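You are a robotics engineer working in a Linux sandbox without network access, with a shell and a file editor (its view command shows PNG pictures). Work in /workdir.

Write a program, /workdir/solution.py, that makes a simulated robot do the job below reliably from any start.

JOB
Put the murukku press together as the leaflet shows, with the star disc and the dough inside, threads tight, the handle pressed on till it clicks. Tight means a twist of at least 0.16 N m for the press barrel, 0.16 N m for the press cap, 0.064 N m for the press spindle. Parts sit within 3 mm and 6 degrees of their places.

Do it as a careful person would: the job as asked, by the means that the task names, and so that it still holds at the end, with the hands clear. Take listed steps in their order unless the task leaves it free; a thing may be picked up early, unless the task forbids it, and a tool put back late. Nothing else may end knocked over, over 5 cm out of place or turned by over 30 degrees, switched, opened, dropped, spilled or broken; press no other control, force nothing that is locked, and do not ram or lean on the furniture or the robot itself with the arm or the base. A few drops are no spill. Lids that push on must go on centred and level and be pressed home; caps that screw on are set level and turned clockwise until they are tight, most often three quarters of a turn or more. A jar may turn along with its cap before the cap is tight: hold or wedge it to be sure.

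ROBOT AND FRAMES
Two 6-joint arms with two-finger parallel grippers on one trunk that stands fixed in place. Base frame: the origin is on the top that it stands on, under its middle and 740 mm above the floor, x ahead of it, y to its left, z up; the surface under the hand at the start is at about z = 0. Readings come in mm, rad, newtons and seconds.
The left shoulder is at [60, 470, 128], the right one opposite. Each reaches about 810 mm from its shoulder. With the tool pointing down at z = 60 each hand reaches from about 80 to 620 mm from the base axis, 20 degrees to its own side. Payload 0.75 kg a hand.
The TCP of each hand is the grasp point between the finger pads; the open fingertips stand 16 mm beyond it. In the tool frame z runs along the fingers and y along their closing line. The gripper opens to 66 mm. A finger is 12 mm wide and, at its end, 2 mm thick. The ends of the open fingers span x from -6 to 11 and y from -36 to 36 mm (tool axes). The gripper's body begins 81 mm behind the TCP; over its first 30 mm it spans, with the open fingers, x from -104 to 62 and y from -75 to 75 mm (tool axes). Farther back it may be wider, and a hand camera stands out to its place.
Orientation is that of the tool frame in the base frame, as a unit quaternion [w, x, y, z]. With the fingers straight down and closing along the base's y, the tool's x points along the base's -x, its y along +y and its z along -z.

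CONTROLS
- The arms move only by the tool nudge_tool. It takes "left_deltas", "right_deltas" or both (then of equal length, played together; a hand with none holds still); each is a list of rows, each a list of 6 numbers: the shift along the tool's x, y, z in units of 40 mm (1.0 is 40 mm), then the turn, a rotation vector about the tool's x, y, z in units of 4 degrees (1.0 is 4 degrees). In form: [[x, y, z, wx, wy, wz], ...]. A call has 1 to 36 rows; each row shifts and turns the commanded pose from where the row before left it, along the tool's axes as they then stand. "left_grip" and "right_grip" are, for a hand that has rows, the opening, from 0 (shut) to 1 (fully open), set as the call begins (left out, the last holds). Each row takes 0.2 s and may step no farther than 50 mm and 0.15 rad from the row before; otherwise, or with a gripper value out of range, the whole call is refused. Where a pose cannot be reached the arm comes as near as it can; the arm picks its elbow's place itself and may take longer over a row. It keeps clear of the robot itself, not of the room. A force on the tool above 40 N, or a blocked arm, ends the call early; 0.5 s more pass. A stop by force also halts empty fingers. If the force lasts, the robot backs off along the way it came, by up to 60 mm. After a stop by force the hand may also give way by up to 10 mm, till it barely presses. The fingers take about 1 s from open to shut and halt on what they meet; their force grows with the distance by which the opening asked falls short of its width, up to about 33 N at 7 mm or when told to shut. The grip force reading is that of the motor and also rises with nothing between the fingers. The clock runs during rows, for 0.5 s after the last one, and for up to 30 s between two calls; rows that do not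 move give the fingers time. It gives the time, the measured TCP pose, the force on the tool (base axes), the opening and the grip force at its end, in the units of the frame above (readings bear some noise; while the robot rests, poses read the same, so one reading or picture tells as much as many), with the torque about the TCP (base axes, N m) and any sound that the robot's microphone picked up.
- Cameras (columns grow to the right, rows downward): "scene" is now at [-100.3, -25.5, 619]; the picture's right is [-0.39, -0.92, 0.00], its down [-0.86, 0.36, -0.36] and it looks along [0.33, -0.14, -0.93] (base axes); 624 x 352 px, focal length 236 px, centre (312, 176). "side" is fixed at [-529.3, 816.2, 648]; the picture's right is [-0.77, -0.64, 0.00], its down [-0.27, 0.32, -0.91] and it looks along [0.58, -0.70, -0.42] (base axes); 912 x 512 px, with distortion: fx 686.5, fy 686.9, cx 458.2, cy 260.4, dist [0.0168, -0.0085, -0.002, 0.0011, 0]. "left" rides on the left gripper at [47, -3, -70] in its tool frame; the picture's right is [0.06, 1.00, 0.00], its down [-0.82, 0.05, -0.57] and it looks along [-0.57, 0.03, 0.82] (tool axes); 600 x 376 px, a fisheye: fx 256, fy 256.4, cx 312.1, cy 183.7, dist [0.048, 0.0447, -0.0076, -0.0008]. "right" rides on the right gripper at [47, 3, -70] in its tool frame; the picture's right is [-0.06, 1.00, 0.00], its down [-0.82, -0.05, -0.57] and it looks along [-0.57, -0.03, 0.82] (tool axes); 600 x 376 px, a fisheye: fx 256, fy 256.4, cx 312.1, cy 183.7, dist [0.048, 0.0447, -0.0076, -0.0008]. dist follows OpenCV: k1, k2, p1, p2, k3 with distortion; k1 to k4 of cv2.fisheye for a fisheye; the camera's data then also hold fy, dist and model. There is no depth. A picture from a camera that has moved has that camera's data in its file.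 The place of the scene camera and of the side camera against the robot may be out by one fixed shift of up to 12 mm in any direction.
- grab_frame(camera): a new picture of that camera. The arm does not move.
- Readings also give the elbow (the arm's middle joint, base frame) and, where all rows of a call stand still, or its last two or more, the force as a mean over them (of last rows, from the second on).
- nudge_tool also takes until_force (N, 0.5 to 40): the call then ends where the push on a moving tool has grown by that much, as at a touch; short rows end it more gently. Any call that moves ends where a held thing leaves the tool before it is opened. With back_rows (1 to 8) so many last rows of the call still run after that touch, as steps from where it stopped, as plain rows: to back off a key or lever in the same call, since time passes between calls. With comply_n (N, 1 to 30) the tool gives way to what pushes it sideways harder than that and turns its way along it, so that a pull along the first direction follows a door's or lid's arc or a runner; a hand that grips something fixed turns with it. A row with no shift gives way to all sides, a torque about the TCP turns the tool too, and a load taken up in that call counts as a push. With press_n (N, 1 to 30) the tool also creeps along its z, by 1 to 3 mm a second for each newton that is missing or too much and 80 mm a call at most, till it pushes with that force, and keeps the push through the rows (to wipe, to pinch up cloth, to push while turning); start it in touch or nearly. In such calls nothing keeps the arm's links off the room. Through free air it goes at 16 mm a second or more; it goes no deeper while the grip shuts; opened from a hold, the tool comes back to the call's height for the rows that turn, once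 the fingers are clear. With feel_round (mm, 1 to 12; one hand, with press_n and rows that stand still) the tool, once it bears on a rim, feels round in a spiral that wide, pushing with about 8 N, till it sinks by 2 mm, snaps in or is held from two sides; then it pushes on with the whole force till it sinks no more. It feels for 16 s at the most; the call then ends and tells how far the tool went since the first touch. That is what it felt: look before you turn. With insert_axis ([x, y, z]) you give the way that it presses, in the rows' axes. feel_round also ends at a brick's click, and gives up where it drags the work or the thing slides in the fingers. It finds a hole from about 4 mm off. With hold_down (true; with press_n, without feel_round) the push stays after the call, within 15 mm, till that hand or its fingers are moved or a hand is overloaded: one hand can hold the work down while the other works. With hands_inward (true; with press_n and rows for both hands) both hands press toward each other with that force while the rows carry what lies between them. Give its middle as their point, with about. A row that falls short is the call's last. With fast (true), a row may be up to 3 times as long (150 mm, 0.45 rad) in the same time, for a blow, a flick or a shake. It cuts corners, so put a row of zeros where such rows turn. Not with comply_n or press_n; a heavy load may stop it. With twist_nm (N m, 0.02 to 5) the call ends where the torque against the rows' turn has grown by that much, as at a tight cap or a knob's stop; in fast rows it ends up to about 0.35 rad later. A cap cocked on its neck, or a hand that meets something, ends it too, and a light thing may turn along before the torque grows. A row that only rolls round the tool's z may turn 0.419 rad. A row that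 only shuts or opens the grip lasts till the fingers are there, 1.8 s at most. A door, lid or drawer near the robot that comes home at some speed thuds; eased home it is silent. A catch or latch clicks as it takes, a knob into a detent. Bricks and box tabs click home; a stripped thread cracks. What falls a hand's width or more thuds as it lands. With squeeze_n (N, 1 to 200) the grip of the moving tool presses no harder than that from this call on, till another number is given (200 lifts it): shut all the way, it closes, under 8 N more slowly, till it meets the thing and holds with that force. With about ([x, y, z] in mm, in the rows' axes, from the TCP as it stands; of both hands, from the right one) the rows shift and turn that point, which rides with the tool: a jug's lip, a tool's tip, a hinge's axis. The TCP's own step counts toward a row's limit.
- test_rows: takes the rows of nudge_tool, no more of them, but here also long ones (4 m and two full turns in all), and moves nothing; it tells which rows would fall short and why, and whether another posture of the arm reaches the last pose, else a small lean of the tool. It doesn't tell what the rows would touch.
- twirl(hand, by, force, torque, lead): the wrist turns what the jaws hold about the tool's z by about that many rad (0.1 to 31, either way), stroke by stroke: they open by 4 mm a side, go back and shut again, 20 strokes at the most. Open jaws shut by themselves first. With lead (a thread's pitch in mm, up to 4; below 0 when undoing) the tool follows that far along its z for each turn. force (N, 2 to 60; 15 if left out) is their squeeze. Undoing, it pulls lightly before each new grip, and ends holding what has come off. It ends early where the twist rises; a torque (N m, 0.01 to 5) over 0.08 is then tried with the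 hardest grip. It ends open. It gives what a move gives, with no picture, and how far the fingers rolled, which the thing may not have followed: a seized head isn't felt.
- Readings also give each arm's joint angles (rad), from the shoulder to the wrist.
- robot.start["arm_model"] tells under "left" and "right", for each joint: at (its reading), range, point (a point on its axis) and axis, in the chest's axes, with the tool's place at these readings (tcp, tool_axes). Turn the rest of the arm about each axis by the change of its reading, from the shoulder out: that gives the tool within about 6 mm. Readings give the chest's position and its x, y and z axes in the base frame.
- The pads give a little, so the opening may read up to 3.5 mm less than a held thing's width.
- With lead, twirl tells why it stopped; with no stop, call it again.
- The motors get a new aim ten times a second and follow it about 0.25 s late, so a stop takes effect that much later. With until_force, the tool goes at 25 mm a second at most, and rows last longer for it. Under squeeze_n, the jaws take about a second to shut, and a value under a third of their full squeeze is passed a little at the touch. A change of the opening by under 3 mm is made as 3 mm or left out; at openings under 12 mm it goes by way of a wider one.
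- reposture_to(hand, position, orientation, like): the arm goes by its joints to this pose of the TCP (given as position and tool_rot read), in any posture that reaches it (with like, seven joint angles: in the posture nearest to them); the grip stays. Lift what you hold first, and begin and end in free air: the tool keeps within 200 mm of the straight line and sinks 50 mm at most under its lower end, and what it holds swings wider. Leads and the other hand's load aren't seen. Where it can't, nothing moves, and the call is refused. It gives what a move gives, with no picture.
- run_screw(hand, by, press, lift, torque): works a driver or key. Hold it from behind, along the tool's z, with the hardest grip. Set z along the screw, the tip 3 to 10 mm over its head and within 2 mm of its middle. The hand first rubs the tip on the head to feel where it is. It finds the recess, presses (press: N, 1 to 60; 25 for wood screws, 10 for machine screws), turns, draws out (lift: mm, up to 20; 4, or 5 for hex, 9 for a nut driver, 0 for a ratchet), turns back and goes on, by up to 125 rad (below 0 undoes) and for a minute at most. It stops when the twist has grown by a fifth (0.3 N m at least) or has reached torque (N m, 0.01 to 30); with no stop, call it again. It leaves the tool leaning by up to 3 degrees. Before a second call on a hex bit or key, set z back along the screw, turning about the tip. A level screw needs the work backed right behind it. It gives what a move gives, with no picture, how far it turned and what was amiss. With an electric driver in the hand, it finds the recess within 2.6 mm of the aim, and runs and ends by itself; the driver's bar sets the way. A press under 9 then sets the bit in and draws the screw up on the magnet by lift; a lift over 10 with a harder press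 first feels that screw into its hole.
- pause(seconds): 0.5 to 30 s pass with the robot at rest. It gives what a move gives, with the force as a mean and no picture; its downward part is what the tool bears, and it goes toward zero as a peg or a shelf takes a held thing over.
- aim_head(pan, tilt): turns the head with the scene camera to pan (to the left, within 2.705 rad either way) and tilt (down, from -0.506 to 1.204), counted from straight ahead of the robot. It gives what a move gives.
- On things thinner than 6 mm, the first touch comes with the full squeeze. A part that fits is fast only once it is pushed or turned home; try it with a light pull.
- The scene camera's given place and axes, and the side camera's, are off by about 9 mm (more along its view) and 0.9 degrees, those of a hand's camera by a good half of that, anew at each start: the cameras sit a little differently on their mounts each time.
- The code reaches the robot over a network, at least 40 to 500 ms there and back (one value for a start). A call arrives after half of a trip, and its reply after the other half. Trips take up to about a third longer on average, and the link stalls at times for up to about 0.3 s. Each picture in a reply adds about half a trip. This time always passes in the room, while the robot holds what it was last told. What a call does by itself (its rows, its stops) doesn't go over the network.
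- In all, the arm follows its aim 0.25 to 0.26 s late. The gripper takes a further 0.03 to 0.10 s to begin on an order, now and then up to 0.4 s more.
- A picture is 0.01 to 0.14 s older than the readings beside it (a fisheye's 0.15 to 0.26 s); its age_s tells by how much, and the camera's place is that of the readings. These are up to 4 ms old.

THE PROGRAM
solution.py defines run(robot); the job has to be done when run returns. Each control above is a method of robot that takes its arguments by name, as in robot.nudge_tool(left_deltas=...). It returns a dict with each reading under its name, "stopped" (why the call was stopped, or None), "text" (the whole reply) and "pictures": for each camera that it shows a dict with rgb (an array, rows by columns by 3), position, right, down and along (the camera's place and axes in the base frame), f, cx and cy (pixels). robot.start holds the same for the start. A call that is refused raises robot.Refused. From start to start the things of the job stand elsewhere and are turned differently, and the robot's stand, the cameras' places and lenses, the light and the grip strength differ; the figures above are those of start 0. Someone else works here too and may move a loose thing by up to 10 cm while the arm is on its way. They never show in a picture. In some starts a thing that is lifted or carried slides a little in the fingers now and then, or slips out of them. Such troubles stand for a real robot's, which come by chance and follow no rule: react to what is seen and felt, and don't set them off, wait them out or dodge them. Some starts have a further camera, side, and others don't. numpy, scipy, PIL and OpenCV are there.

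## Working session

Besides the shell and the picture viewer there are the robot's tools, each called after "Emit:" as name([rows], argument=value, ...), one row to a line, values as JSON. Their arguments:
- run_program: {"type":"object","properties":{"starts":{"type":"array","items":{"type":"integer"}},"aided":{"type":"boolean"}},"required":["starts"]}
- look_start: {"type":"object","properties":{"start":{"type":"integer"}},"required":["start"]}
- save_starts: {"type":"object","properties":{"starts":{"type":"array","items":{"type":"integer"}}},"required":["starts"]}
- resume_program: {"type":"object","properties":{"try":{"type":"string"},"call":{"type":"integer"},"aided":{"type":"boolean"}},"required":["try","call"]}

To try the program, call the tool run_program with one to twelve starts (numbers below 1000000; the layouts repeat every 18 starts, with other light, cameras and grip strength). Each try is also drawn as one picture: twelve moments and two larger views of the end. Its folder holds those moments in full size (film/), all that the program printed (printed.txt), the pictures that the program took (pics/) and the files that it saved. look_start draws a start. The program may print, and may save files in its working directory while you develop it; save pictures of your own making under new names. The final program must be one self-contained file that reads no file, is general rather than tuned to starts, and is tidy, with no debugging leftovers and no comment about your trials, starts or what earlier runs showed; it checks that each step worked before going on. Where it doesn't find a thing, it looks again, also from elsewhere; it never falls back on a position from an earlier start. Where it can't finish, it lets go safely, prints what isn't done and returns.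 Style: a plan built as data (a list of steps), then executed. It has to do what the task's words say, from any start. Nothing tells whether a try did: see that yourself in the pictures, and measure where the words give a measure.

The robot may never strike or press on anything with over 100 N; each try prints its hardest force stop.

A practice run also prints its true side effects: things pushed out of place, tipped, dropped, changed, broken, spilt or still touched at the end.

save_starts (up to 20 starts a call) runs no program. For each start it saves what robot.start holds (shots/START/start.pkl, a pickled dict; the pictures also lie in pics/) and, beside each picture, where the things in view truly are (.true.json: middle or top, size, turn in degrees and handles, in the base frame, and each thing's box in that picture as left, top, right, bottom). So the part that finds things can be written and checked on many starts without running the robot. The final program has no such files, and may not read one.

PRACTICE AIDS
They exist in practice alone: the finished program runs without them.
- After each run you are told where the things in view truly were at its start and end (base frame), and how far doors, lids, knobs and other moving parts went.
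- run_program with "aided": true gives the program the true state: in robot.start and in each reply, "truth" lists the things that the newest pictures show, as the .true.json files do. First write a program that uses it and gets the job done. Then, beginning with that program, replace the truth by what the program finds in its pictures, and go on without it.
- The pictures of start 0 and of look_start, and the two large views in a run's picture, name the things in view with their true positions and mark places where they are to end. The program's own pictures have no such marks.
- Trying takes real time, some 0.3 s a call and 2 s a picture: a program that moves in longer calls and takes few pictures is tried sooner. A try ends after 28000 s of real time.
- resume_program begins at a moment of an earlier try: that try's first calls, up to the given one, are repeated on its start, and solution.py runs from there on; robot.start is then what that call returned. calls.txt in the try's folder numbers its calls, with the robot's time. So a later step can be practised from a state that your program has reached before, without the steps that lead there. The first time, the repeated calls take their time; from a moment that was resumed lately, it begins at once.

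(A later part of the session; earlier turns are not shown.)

Emit:
run_program(starts=[58,59,60,79], aided=true)

```text
start 58: the program ran to its end; ended at 1680 s after 736 calls; force stops 0; side effects: none; picture: runs/049_start58/film.png
truly, at the start (base frame, mm): press foot ring middle [185.0, -57.0, 12.0], turned -95.0 degrees; star disc middle [34.0, 225.0, 28.0], turned -70.0 degrees; roll of dough middle [221.0, 305.0, 40.0], turned -75.0 degrees; press piston middle [54.0, -99.0, 16.0], turned -81.0 degrees; press barrel middle [202.0, 116.0, 53.0], turned -98.0 degrees; press cap middle [-37.0, -284.0, 13.0], turned -77.0 degrees; press spindle middle [248.0, -217.0, 63.0], turned -119.0 degrees; press handle middle [192.0, -317.0, 28.0], turned -119.0 degrees; murukku press leaflet middle [447.0, 79.0, 133.0], turned -81.0 degrees; steel saucer middle [221.0, 305.0, 6.0], turned -75.0 degrees; spindle holder middle [211.0, -282.0, 19.0], turned -119.0 degrees; ribbon disc middle [63.0, 148.0, 28.0], turned -70.0 degrees; disc holder middle [34.0, 225.0, 13.0], turned -70.0 degrees; fine-hole disc middle [5.0, 303.0, 28.0], turned -70.0 degrees
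truly, at the end (base frame, mm): press foot ring middle [174.0, -8.0, 12.0], turned -122.0 degrees; star disc middle [174.0, -7.0, 6.0], turned -84.0 degrees; roll of dough middle [174.0, -8.0, 42.0], turned -100.0 degrees; press barrel middle [174.0, -8.0, 60.0], turned 0.0 degrees; press cap middle [174.0, -8.0, 115.0], turned 89.0 degrees; press spindle middle [174.0, -8.0, 160.0], turned 41.0 degrees; press handle middle [174.0, -8.0, 213.0], turned 58.0 degrees; steel saucer middle [221.0, 305.0, 6.0], turned -75.0 degrees; spindle holder middle [211.0, -282.0, 19.0], turned -119.0 degrees; fine-hole disc middle [5.0, 303.0, 28.0], turned -70.0 degrees; disc holder middle [34.0, 225.0, 13.0], turned -70.0 degrees; ribbon disc middle [63.0, 148.0, 28.0], turned -70.0 degrees; murukku press leaflet middle [452.0, 79.0, 133.0], turned -82.0 degrees
@102 set the barrel into the ring: TEST LAY barrel -> barr@102 [217, 147] yaw-154 z-10 t90 foot -131
@236 put the dough into the barrel: TEST LAY dough -> doug@236 [298, 212] yaw-58 z0 t0 foot -44
@303 put the piston onto the dough: the piston is not where it was
@336 put the piston onto the dough: TEST DROP piston d=17 h=9 -> pist@336 [164, -31] yaw-97 z112 t0 ring@336 [174, -19] yaw-107 z0 t0
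@377 put the piston onto the dough: the fingers missed the piston
@396 put the piston onto the dough: the fingers missed the piston
@482 set the cap onto the barrel: TEST DROP cap d=8 h=15 -> cap@482 [196, -14] yaw46 z95 t19 ring@482 [187, -18] yaw-106 z0 t0
@736 The press is assembled.

start 59: the program ran to its end; ended at 1154 s after 608 calls; force stops 0; side effects: none; picture: runs/049_start59/film.png
truly, at the start (base frame, mm): press foot ring middle [183.0, -13.0, 12.0], turned -96.0 degrees; star disc middle [-18.0, 197.0, 28.0], turned -83.0 degrees; roll of dough middle [170.0, 299.0, 40.0], turned -117.0 degrees; press piston middle [76.0, -54.0, 16.0], turned -98.0 degrees; press barrel middle [221.0, 130.0, 53.0], turned -79.0 degrees; press cap middle [8.0, -241.0, 13.0], turned -61.0 degrees; press spindle middle [214.0, -138.0, 63.0], turned -89.0 degrees; press handle middle [216.0, -253.0, 28.0], turned -89.0 degrees; murukku press leaflet middle [432.0, -117.0, 133.0], turned -105.0 degrees; steel saucer middle [170.0, 299.0, 6.0], turned -117.0 degrees; spindle holder middle [215.0, -213.0, 19.0], turned -89.0 degrees; ribbon disc middle [-8.0, 114.0, 28.0], turned -83.0 degrees; fine-hole disc middle [-27.0, 279.0, 28.0], turned -83.0 degrees; disc holder middle [-18.0, 197.0, 13.0], turned -83.0 degrees
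truly, at the end (base frame, mm): press foot ring middle [173.0, -10.0, 12.0], turned -97.0 degrees; star disc middle [174.0, -10.0, 6.0], turned -56.0 degrees; roll of dough middle [174.0, -11.0, 42.0], turned -152.0 degrees; press piston middle [175.0, -14.0, 114.0], turned -173.0 degrees; press barrel middle [173.0, -10.0, 60.0], turned 91.0 degrees; press cap middle [8.0, -241.0, 13.0], turned -61.0 degrees; press spindle middle [214.0, -138.0, 63.0], turned -89.0 degrees; press handle middle [216.0, -253.0, 28.0], turned -89.0 degrees; steel saucer middle [170.0, 299.0, 6.0], turned -117.0 degrees; spindle holder middle [215.0, -213.0, 19.0], turned -89.0 degrees; fine-hole disc middle [-27.0, 279.0, 28.0], turned -83.0 degrees; disc holder middle [-18.0, 197.0, 13.0], turned -83.0 degrees; murukku press leaflet middle [433.0, -118.0, 133.0], turned -106.0 degrees; ribbon disc middle [-8.0, 114.0, 28.0], turned -83.0 degrees
@68 set the barrel into the ring: TEST LAY barrel -> barr@68 [252, 70] yaw165 z-9 t90 foot -128
@204 put the dough into the barrel: TEST LAY dough -> doug@204 [354, 45] yaw-70 z0 t0 foot -23
@226 put the dough into the barrel: the dough slipped out of the left hand
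@244 put the dough into the barrel: neither hand can get at the dough
@354 put the piston onto the dough: TEST DROP piston d=14 h=9 -> pist@354 [168, -18] yaw178 z80 t71 ring@354 [167, -13] yaw-109 z0 t0
@381 put the piston onto the dough: the fingers missed the piston
@413 put the piston onto the dough: the fingers missed the piston
@442 put the piston onto the dough: the fingers missed the piston
@468 put the piston onto the dough: the fingers missed the piston
@495 put the piston onto the dough: the fingers missed the piston
@523 put the piston onto the dough: the fingers missed the piston
@549 put the piston onto the dough: the fingers missed the piston
@576 put the piston onto the dough: the fingers missed the piston
@602 put the piston onto the dough: the fingers missed the piston
@608 Not done: put the piston onto the dough; set the cap onto the barrel; tighten the cap; set the spind

start 60: the program ran to its end; ended at 964 s after 552 calls; force stops 0; side effects: none; picture: runs/049_start60/film.png
truly, at the start (base frame, mm): press foot ring middle [104.0, 12.0, 12.0], turned -81.0 degrees; star disc middle [20.0, 223.0, 28.0], turned -85.0 degrees; roll of dough middle [177.0, 268.0, 40.0], turned -89.0 degrees; press piston middle [67.0, -160.0, 16.0], turned -66.0 degrees; press barrel middle [131.0, 130.0, 53.0], turned -103.0 degrees; press cap middle [-29.0, -282.0, 13.0], turned -60.0 degrees; press spindle middle [203.0, -135.0, 63.0], turned -88.0 degrees; press handle middle [207.0, -250.0, 28.0], turned -88.0 degrees; murukku press leaflet middle [366.0, 98.0, 133.0], turned -91.0 degrees; spindle holder middle [205.0, -210.0, 19.0], turned -88.0 degrees; steel saucer middle [177.0, 268.0, 6.0], turned -89.0 degrees; ribbon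 disc middle [27.0, 141.0, 28.0], turned -85.0 degrees; disc holder middle [20.0, 223.0, 13.0], turned -85.0 degrees; fine-hole disc middle [14.0, 306.0, 28.0], turned -85.0 degrees
truly, at the end (base frame, mm): press foot ring middle [75.0, 27.0, 12.0], turned -92.0 degrees; star disc middle [76.0, 28.0, 6.0], turned 54.0 degrees; roll of dough middle [75.0, 25.0, 42.0], turned 40.0 degrees; press piston middle [73.0, 32.0, 114.0], turned -51.0 degrees; press barrel middle [75.0, 27.0, 60.0], turned 179.0 degrees; press cap middle [-29.0, -282.0, 13.0], turned -60.0 degrees; press spindle middle [203.0, -135.0, 63.0], turned -88.0 degrees; press handle middle [207.0, -250.0, 28.0], turned -88.0 degrees; steel saucer middle [177.0, 268.0, 6.0], turned -89.0 degrees; spindle holder middle [205.0, -210.0, 19.0], turned -88.0 degrees; fine-hole disc middle [14.0, 306.0, 28.0], turned -85.0 degrees; disc holder middle [20.0, 223.0, 13.0], turned -85.0 degrees; ribbon disc middle [27.0, 141.0, 28.0], turned -85.0 degrees; murukku press leaflet middle [366.0, 98.0, 133.0], turned -91.0 degrees
@72 set the barrel into the ring: TEST LAY barrel -> barr@72 [229, 107] yaw-23 z-10 t90 foot -33
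@207 put the dough into the barrel: TEST LAY dough -> doug@207 [241, 117] yaw-33 z0 t0 foot -20
@260 have the dough stand in the middle: the left arm fell short
@307 put the piston onto the dough: TEST DROP piston d=11 h=10 -> pist@307 [73, 33] yaw-50 z85 t65 ring@307 [74, 28] yaw-93 z0 t0
@333 put the piston onto the dough: the fingers missed the piston
@364 put the piston onto the dough: the fingers missed the piston
@395 put the piston onto the dough: the fingers missed the piston
@413 put the piston onto the dough: the right arm fell short
@442 put the piston onto the dough: the fingers missed the piston
@477 put the piston onto the dough: the fingers missed the piston
@500 put the piston onto the dough: the piston is not where it was
@518 put the piston onto the dough: the right arm fell short
@546 put the piston onto the dough: the fingers missed the piston
@550 Not done: put the piston onto the dough; set the cap onto the barrel; tighten the cap; set the spind

start 79: the program ran to its end; ended at 1055 s after 553 calls; force stops 0; side effects: none; picture: runs/049_start79/film.png
truly, at the start (base frame, mm): press foot ring middle [111.0, -32.0, 12.0], turned -115.0 degrees; star disc middle [-31.0, 216.0, 28.0], turned -100.0 degrees; roll of dough middle [272.0, 318.0, 40.0], turned -103.0 degrees; press piston middle [-9.0, -157.0, 16.0], turned -120.0 degrees; press barrel middle [81.0, 126.0, 53.0], turned -85.0 degrees; press cap middle [-4.0, -250.0, 13.0], turned -113.0 degrees; press spindle middle [123.0, -159.0, 63.0], turned -98.0 degrees; press handle middle [108.0, -273.0, 28.0], turned -98.0 degrees; murukku press leaflet middle [304.0, -102.0, 133.0], turned -90.0 degrees; steel saucer middle [272.0, 318.0, 6.0], turned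 -103.0 degrees; spindle holder middle [113.0, -233.0, 19.0], turned -98.0 degrees; fine-hole disc middle [-17.0, 297.0, 28.0], turned -100.0 degrees; ribbon disc middle [-46.0, 134.0, 28.0], turned -100.0 degrees; disc holder middle [-31.0, 216.0, 13.0], turned -100.0 degrees
truly, at the end (base frame, mm): press foot ring middle [118.0, -9.0, 12.0], turned -61.0 degrees; star disc middle [120.0, -9.0, 6.0], turned -68.0 degrees; roll of dough middle [119.0, -10.0, 42.0], turned 10.0 degrees; press piston middle [116.0, -13.0, 116.0], turned -142.0 degrees; press barrel middle [118.0, -9.0, 60.0], turned -56.0 degrees; press cap middle [-4.0, -250.0, 13.0], turned -113.0 degrees; press spindle middle [123.0, -159.0, 63.0], turned -98.0 degrees; press handle middle [108.0, -273.0, 28.0], turned -98.0 degrees; spindle holder middle [113.0, -233.0, 19.0], turned -98.0 degrees; steel saucer middle [272.0, 318.0, 6.0], turned -103.0 degrees; murukku press leaflet middle [304.0, -102.0, 133.0], turned -90.0 degrees; fine-hole disc middle [-17.0, 297.0, 28.0], turned -100.0 degrees; disc holder middle [-31.0, 216.0, 13.0], turned -100.0 degrees; ribbon disc middle [-46.0, 134.0, 28.0], turned -100.0 degrees
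@89 TEST no place
@105 set the barrel into the ring: the barrel did not go in
@212 put the dough into the barrel: TEST LAY dough -> doug@212 [183, 47] yaw-56 z0 t0 foot -17
@284 put the piston onto the dough: TEST DROP piston d=13 h=8 -> pist@284 [125, -39] yaw-147 z86 t53 ring@284 [127, -36] yaw-60 z0 t0
@311 put the piston onto the dough: the fingers missed the piston
@346 put the piston onto the dough: the fingers missed the piston
@372 put the piston onto the dough: the fingers missed the piston
@400 put the piston onto the dough: the fingers missed the piston
@429 put the piston onto the dough: the fingers missed the piston
@457 put the piston onto the dough: the fingers missed the piston
@486 put the piston onto the dough: the fingers missed the piston
@518 put the piston onto the dough: the fingers missed the piston
@549 put the piston onto the dough: the fingers missed the piston
@553 Not done: put the piston onto the dough; set the cap onto the barrel; tighten the cap; set the spind
```

```bash
cd /workdir && wc -l src/*.py && cat build.py && cat src/10_head.py src/20_picture.py
```

```text
   181 src/10_head.py
   163 src/20_picture.py
   299 src/30_shapes.py
   225 src/40_belief.py
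   430 src/50_world.py
   290 src/60_arm.py
   953 src/70_job.py
  2541 total
#!/usr/bin/env python3
"""build.py [dev-file ...]: concatenate src/*.py (and development add-ons) into solution.py"""
import sys,glob
parts=[open(f).read().strip('\n') for f in sorted(glob.glob('src/*.py'))+sys.argv[1:]]
open('solution.py','w').write('\n\n\n'.join(parts)+'\n')
"""Assemble the murukku press: ring, star disc, barrel, dough, piston, cap, spindle, handle.

The joint readings are some degrees off, so one filter estimates the arms' errors, the cameras'
mounts and the poses of all things from the outlines that the pictures show. The job itself is
the list PLAN at the end of this file. Units are mm, rad and N; z points up.
"""
import contextlib
import functools
import itertools
import types
import typing

import cv2
import numpy as np
from scipy.linalg import block_diag
from scipy.optimize import linprog
from scipy.spatial.transform import Rotation

DEG = np.pi / 180
EX, EY, EZ = np.eye(3)
SIDE = {"left": 1, "right": -1}


class Failed(Exception):
    """A step did not work out."""


# ---------------------------------------------------------------------------------------------
# Geometry
# ---------------------------------------------------------------------------------------------

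def rot(vector):
    return cv2.Rodrigues(np.array(vector, float).reshape(3, 1))[0]


def rotvec(matrix):
    return Rotation.from_matrix(matrix).as_rotvec()


def norm(v):
    return np.linalg.norm(v, axis=-1)


def unit(v):
    return v / (norm(v)[..., None] + 1e-12)


def wrap(angle, period=2 * np.pi):
    return (angle + period / 2) % period - period / 2


def heading(angle):
    return np.array([np.cos(angle), np.sin(angle), 0.0])


def ramp(x, zero, one):
    return np.clip((x - zero) / (one - zero), 0, 1)


def twists(point, axes=np.eye(3)):
    """Twists (velocity at the origin, turn) of shifts along axes and turns about them at point."""
    return np.block([[axes, np.cross(point, axes.T).T], [np.zeros((3, 3)), axes]])


class Pose:
    def __init__(self, p=(0, 0, 0), R=np.eye(3)):
        self.p, self.R = np.array(p, float), R

    def __matmul__(self, other):
        if isinstance(other, Pose):
            return Pose(self.p + self.R @ other.p, self.R @ other.R)
        return np.asarray(other) @ self.R.T + self.p

    def local(self, points):
        return (points - self.p) @ self.R

    def inv(self):
        return Pose(-self.p @ self.R, self.R.T)

    def shifted(self, shift):
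        return Pose(self.p + shift, self.R)

    def raised(self, dz):
        return self.shifted(dz * EZ)

    def moved(self, step):
        return Pose(self.p + step[:3], rot(step[3:]) @ self.R)

    def step_to(self, other):
        return np.r_[other.p - self.p, rotvec(other.R @ self.R.T)]

    @property
    def yaw(self):
        return np.arctan2(-self.R[0, 1], self.R[1, 1])

    @property
    def tilt(self):
        return np.arccos(np.clip(self.R[2, 2], -1, 1))


def lattice(xs, ys, zs):
    return np.stack(np.meshgrid(xs, ys, zs, indexing="ij"), -1).reshape(-1, 3).astype(float)


def circle(radius, z, count=20):
    angle = (np.arange(count) + 0.3) * 2 * np.pi / count
    return np.c_[radius * np.cos(angle), radius * np.sin(angle), np.full(count, z)]


def spaced(low, high, pitch):
    return np.linspace(low, high, int(np.ceil((high - low) / pitch)) + 1)


def upright(p, yaw=0.0):
    return Pose(p, rot(yaw * EZ))


def hand_at(p, yaw, pitch=0.0):
    """Tool pose with the fingers down, its camera facing yaw, then pitched up toward yaw."""
    return Pose(p, rot(yaw * EZ) @ rot(-pitch * EY) @ np.diag([-1.0, 1.0, -1.0]))


def drawn_back(tool, distance):
    return tool @ Pose((0, 0, -distance))


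def levelled(pose):
    """The tool pose nearest to this one that has both fingertips at one height."""
    fingers = pose.R[:, 2]
    return hand_at(pose.p, pose.yaw, np.arctan2(fingers @ heading(pose.yaw), -fingers[2]))


class Tube:
    """Solid of revolution about the z axis of frame."""

    def __init__(self, inner, outer, low, high, frame=Pose()):
        self.inner, self.outer, self.low, self.high, self.frame = inner, outer, low, high, frame
        self.top = frame.p[2] + high

    def cuts(self, a, b, skin=0.3):
        """Which of the segments a-b pass through the solid."""
        a = self.frame.local(a)
        d = self.frame.local(b) - a
        dz = np.where(abs(d[:, 2]) < 1e-9, 1e-9, d[:, 2])
        ends = (self.low + skin - a[:, 2]) / dz, (self.high - skin - a[:, 2]) / dz
        t0, t1 = np.maximum(np.minimum(*ends), 0), np.minimum(np.maximum(*ends), 1)
        near = np.clip(-(a[:, :2] * d[:, :2]).sum(1) / ((d[:, :2] ** 2).sum(1) + 1e-9), t0, t1)
        r0, r1, least = (norm(a[:, :2] + d[:, :2] * t[:, None]) for t in (t0, t1, near))
        in_wall = np.maximum(r0, r1) > self.inner + skin if self.inner else True
        return (t1 > t0) & (least < self.outer - skin) & in_wall

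    def distance(self, points):
        p = self.frame.local(points)
        out = np.c_[norm(p[:, :2]) - self.outer, np.maximum(self.low - p[:, 2], p[:, 2] - self.high)]
        return norm(np.maximum(out, 0)) + np.minimum(out.max(1), 0)

    def surface(self):
        count = max(6, int(self.outer / 2))
        return self.frame @ np.vstack([circle(self.outer, z, count) for z in spaced(self.low, self.high, 16)])


class Box:
    def __init__(self, low, high, frame=Pose()):
        self.low, self.high, self.frame = np.array(low, float), np.array(high, float), frame
        self.top = frame.p[2] + high[2]

    def cuts(self, a, b, skin=0.3):
        a = self.frame.local(a)
        d = self.frame.local(b) - a
        d = np.where(abs(d) < 1e-9, 1e-9, d)
        ends = (self.low + skin - a) / d, (self.high - skin - a) / d
        return np.minimum(np.maximum(*ends).min(1), 1) > np.maximum(np.minimum(*ends).max(1), 0)

    def distance(self, points):
        p = self.frame.local(points)
        out = np.maximum(self.low - p, p - self.high)
        return norm(np.maximum(out, 0)) + np.minimum(out.max(1), 0)

    def surface(self):
        points = lattice(*[spaced(low, high, 18) for low, high in zip(self.low, self.high)])
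        return self.frame @ points[((points == self.low) | (points == self.high)).any(1)]
# ---------------------------------------------------------------------------------------------
# Pictures
# ---------------------------------------------------------------------------------------------

def band(x, a, b, c, d):
    return ramp(x, a, b) * ramp(x, d, c)


# How well a pixel fits a material, from log(R/G), log(B/G) and log(G), each less the table's.
MATERIALS = {
    "table": lambda a, b, g: band(a, -0.2, -0.1, 0.1, 0.2) * ramp(b, -0.22, -0.1) * ramp(g, -1.0, -0.6),
    "brass": lambda a, b, g: band(a, 0.05, 0.15, 0.68, 0.82) * ramp(b, -0.5, -0.72),
    "yellow": lambda a, b, g: band(a, 0.05, 0.15, 0.65, 0.78) * ramp(b, -0.65, -0.85),
    "red": lambda a, b, g: ramp(a, 0.6, 0.85) * ramp(b, -0.62, -0.45),
    "orange": lambda a, b, g: band(a, 0.5, 0.65, 1.0, 1.15) * ramp(b, -0.4, -0.55),
    "brown": lambda a, b, g: band(a, 0.5, 0.62, 1.05, 1.25) * ramp(g, 0.1, -0.15) * ramp(b, -0.9, -0.7),
    "wood": lambda a, b, g: band(a, 0.25, 0.35, 0.58, 0.7) * band(b, -0.9, -0.75, -0.4, -0.28),
    "dough": lambda a, b, g: band(a, 0.1, 0.2, 0.43, 0.53) * band(b, -0.8, -0.66, -0.42, -0.3),
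    "grey": lambda a, b, g: (band(a, 0.06, 0.15, 0.32, 0.42) * band(b, -0.48, -0.36, -0.12, -0.04)
                             * ramp(g, -0.6, -0.25)),
    "steel": lambda a, b, g: band(a, 0.07, 0.13, 0.32, 0.4) * band(b, -0.42, -0.34, -0.11, -0.05) * ramp(g, -1.2, -0.8),
    "white": lambda a, b, g: band(a, 0.06, 0.15, 0.34, 0.42) * ramp(b, -0.45, -0.36) * ramp(g, 0.2, 0.4),
    "dark": lambda a, b, g: ramp(g, -0.3, -0.8) * ramp(a, 0.5, 0.35),
    "lit": lambda a, b, g: ramp(g, -0.75, -0.35),
    "bright": lambda a, b, g: ramp(g, -0.1, 0.3),
    "cool": lambda a, b, g: ramp(b, -0.5, -0.35) * ramp(a, 0.5, 0.38),
}


class Picture:
    """One camera frame: its lens, its colours and its edges. Points are in the camera's axes."""

    def __init__(self, camera, data, table_colour=None):
        self.camera, self.rgb = camera, data["rgb"]
        self.height, self.width = self.rgb.shape[:2]
        self.lens = np.array(data["dist"]) if data.get("model") == "fisheye" else None
        self.focal = np.array([data["f"], data.get("fy", data["f"])])
        self.centre = np.array([data["cx"], data["cy"]])
        axes = np.stack([data["right"], data["down"], data["along"]], 1)
        self.given = Pose(data["position"], Rotation.from_matrix(axes).as_matrix())
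        image = self.rgb.astype(np.float32)
        r, g, b = np.moveaxis(cv2.GaussianBlur(image, (0, 0), 0.7), 2, 0)
        self.tones = np.dstack([(r + g + b) / 3, r - b, g - (r + b) / 2])
        colour = np.dstack([np.log((r + 4) / (g + 4)), np.log((b + 4) / (g + 4)), np.log(g + 4)])
        downward = self.given.R[2, 2] < -0.55 or table_colour is None
        self.table_colour = self._table_colour(colour, table_colour) if downward else table_colour
        self.colour = colour - self.table_colour
        self.maps = {}
        self.usable = np.zeros((self.height, self.width), np.uint8)
        self.usable[3:-3, 3:-3] = 1
        if self.lens is not None:
            rows, columns = np.indices(self.usable.shape)
            self.usable[np.hypot(columns - self.centre[0], rows - self.centre[1]) > 285] = 0

    @staticmethod
    def _table_colour(colour, earlier):
        """The table top is the bluest large surface; it serves as the white balance."""
        pixels = colour[::3, ::3].reshape(-1, 3)
        pixels = pixels[pixels[:, 2] > 3.8]
        blueness = pixels[:, 1] - pixels[:, 0]
        level = np.percentile(blueness, 95) if len(pixels) else 0
        if level < 0.12:
            return np.float32([-0.19, 0.15, 4.6]) if earlier is None else earlier
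        return np.median(pixels[abs(blueness - level + 0.03) < 0.08], axis=0)

    def material(self, name):
        """How well each pixel fits one of the materials in "a|b", or none of those in "~a|b"."""
        if name.startswith("~"):
            return 1 - self.material(name[1:])
        if name not in self.maps:
            channels = np.moveaxis(self.colour, 2, 0)
            fits = [MATERIALS[m](*channels) for m in name.split("|")]
            self.maps[name] = np.max(fits, axis=0).astype(np.float32)
        return self.maps[name]

    def over_table(self, pixels):
        top = cv2.morphologyEx((self.material("table") > 0.7).astype(np.uint8), cv2.MORPH_OPEN, np.ones((7, 7)))
        if top.any():
            cv2.fillConvexPoly(top, cv2.convexHull(cv2.findNonZero(top)), 1)
        return self.sample(top & self.usable, pixels, cv2.INTER_NEAREST) > 0

    def grain(self, blur):
        """The direction of the edges, as cosine and sine of twice the normal's angle."""
        if blur not in self.maps:
            dy, dx = np.gradient(self.tones, axis=(0, 1))
            grain = np.dstack([(dx * dx - dy * dy).sum(2), (2 * dx * dy).sum(2)])
            grain = cv2.GaussianBlur(grain / (norm(grain)[..., None] + 25), (0, 0), blur)
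            self.maps[blur] = grain * max(1, blur / 2)
        return self.maps[blur]

    def _bend(self, angle):
        k, square = self.lens, angle * angle
        return angle * (1 + square * (k[0] + square * (k[1] + square * (k[2] + square * k[3]))))

    def project(self, X):
        if self.lens is None:
            scale = 1 / np.maximum(X[..., 2], 1e-3)
        else:
            off = np.hypot(X[..., 0], X[..., 1]) + 1e-9
            angle = np.arctan2(off, X[..., 2])
            scale = (self._bend(np.minimum(angle, 1.4)) + np.maximum(angle - 1.4, 0)) / off
        return self.centre + self.focal * X[..., :2] * scale[..., None]

    def ray(self, pixels):
        x = (np.asarray(pixels, float) - self.centre) / self.focal
        if self.lens is None:
            return unit(np.concatenate([x, np.ones_like(x[..., :1])], -1))
        angles = np.linspace(0, 1.4, 400)
        angle = np.interp(norm(x), self._bend(angles), angles)[..., None]
        return np.concatenate([unit(x) * np.sin(angle), np.cos(angle)], -1)

    @staticmethod
    def sample(image, pixels, how=cv2.INTER_LINEAR):
        count = pixels.size // 2
        sheet = np.zeros((count // 256 + 1, 256, 2), np.float32)
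        sheet.reshape(-1, 2)[:count] = np.clip(pixels, -9, 9999).reshape(-1, 2)
        values = cv2.remap(image, sheet, None, how).reshape(-1, *image.shape[2:])
        return values[:count].reshape(pixels.shape[:-1] + image.shape[2:])

    def shows(self, pixels):
        return self.sample(self.usable, pixels, cv2.INTER_NEAREST) > 0

    def blank(self, outline):
        """Leave out what lies within a closed outline."""
        mask = np.zeros_like(self.usable)
        cv2.fillPoly(mask, [np.round(np.clip(self.project(outline), -3000, 3000)).astype(np.int32)], 1)
        self.usable[cv2.dilate(mask, np.ones((7, 7), np.uint8)) > 0] = 0

    def groove(self, view, radius, z):
        """How clearly a line runs round a cylinder, whose pose is view, at about a height."""
        x, y, _ = view.inv().p
        angles, heights = np.meshgrid(np.arctan2(y, x) + np.linspace(-0.9, 0.9, 25), spaced(z - 5, z + 5, 0.5))
        pixels = self.project(view @ np.dstack([radius * np.cos(angles), radius * np.sin(angles), heights]))
        light = self.sample(self.colour, pixels)[..., 2]
        return (abs(light[6:] + light[:-6] - 2 * light[3:-3]) * self.shows(pixels).all(0)).mean(1).max()

    def across(self, X, T):
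        """Pixels of the points X, and the tangents T and outward normals as they show there."""
        at = self.project(X)
        along = unit(self.project(X + 0.05 * T) - at)
        return at, along, np.stack([-along[..., 1], along[..., 0]], -1)

    def edges(self, X, T, reach):
        """Seek an edge across each outline point; give its plane through the lens and a weight."""
        at, along, out = self.across(X, T)
        steps = np.arange(-reach - 1, reach + 1.01, 0.5)
        grid = (at[:, None, None] + out[:, None, None] * steps[:, None, None]
                + along[:, None, None] * np.array([[-1.0], [0.0], [1.0]]))
        tones = self.sample(self.tones, grid).mean(2)
        slope, steps = norm(tones[:, 2:] - tones[:, :-2]), steps[1:-1]
        middle = slope[:, 1:-1]
        peaks = (middle >= slope[:, 2:]) & (middle > slope[:, :-2])
        merit = peaks * np.sqrt(middle) * np.exp(-(steps[1:-1] / reach) ** 2)
        i, k = np.arange(len(X)), merit.argmax(1) + 1
        before, top, after = slope[i, k - 1], slope[i, k], slope[i, k + 1]
        offset = steps[k] + np.clip(0.25 * (before - after) / np.minimum(before - 2 * top + after, -1e-6),
                                    -0.5, 0.5)
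        edge = at + out * offset[:, None]
        ray = self.ray(edge)
        planes = unit(np.cross(ray, self.ray(edge + 0.5 * along)))
        return planes, ramp(top, 2, 9) * (merit.max(1) > 0)
```

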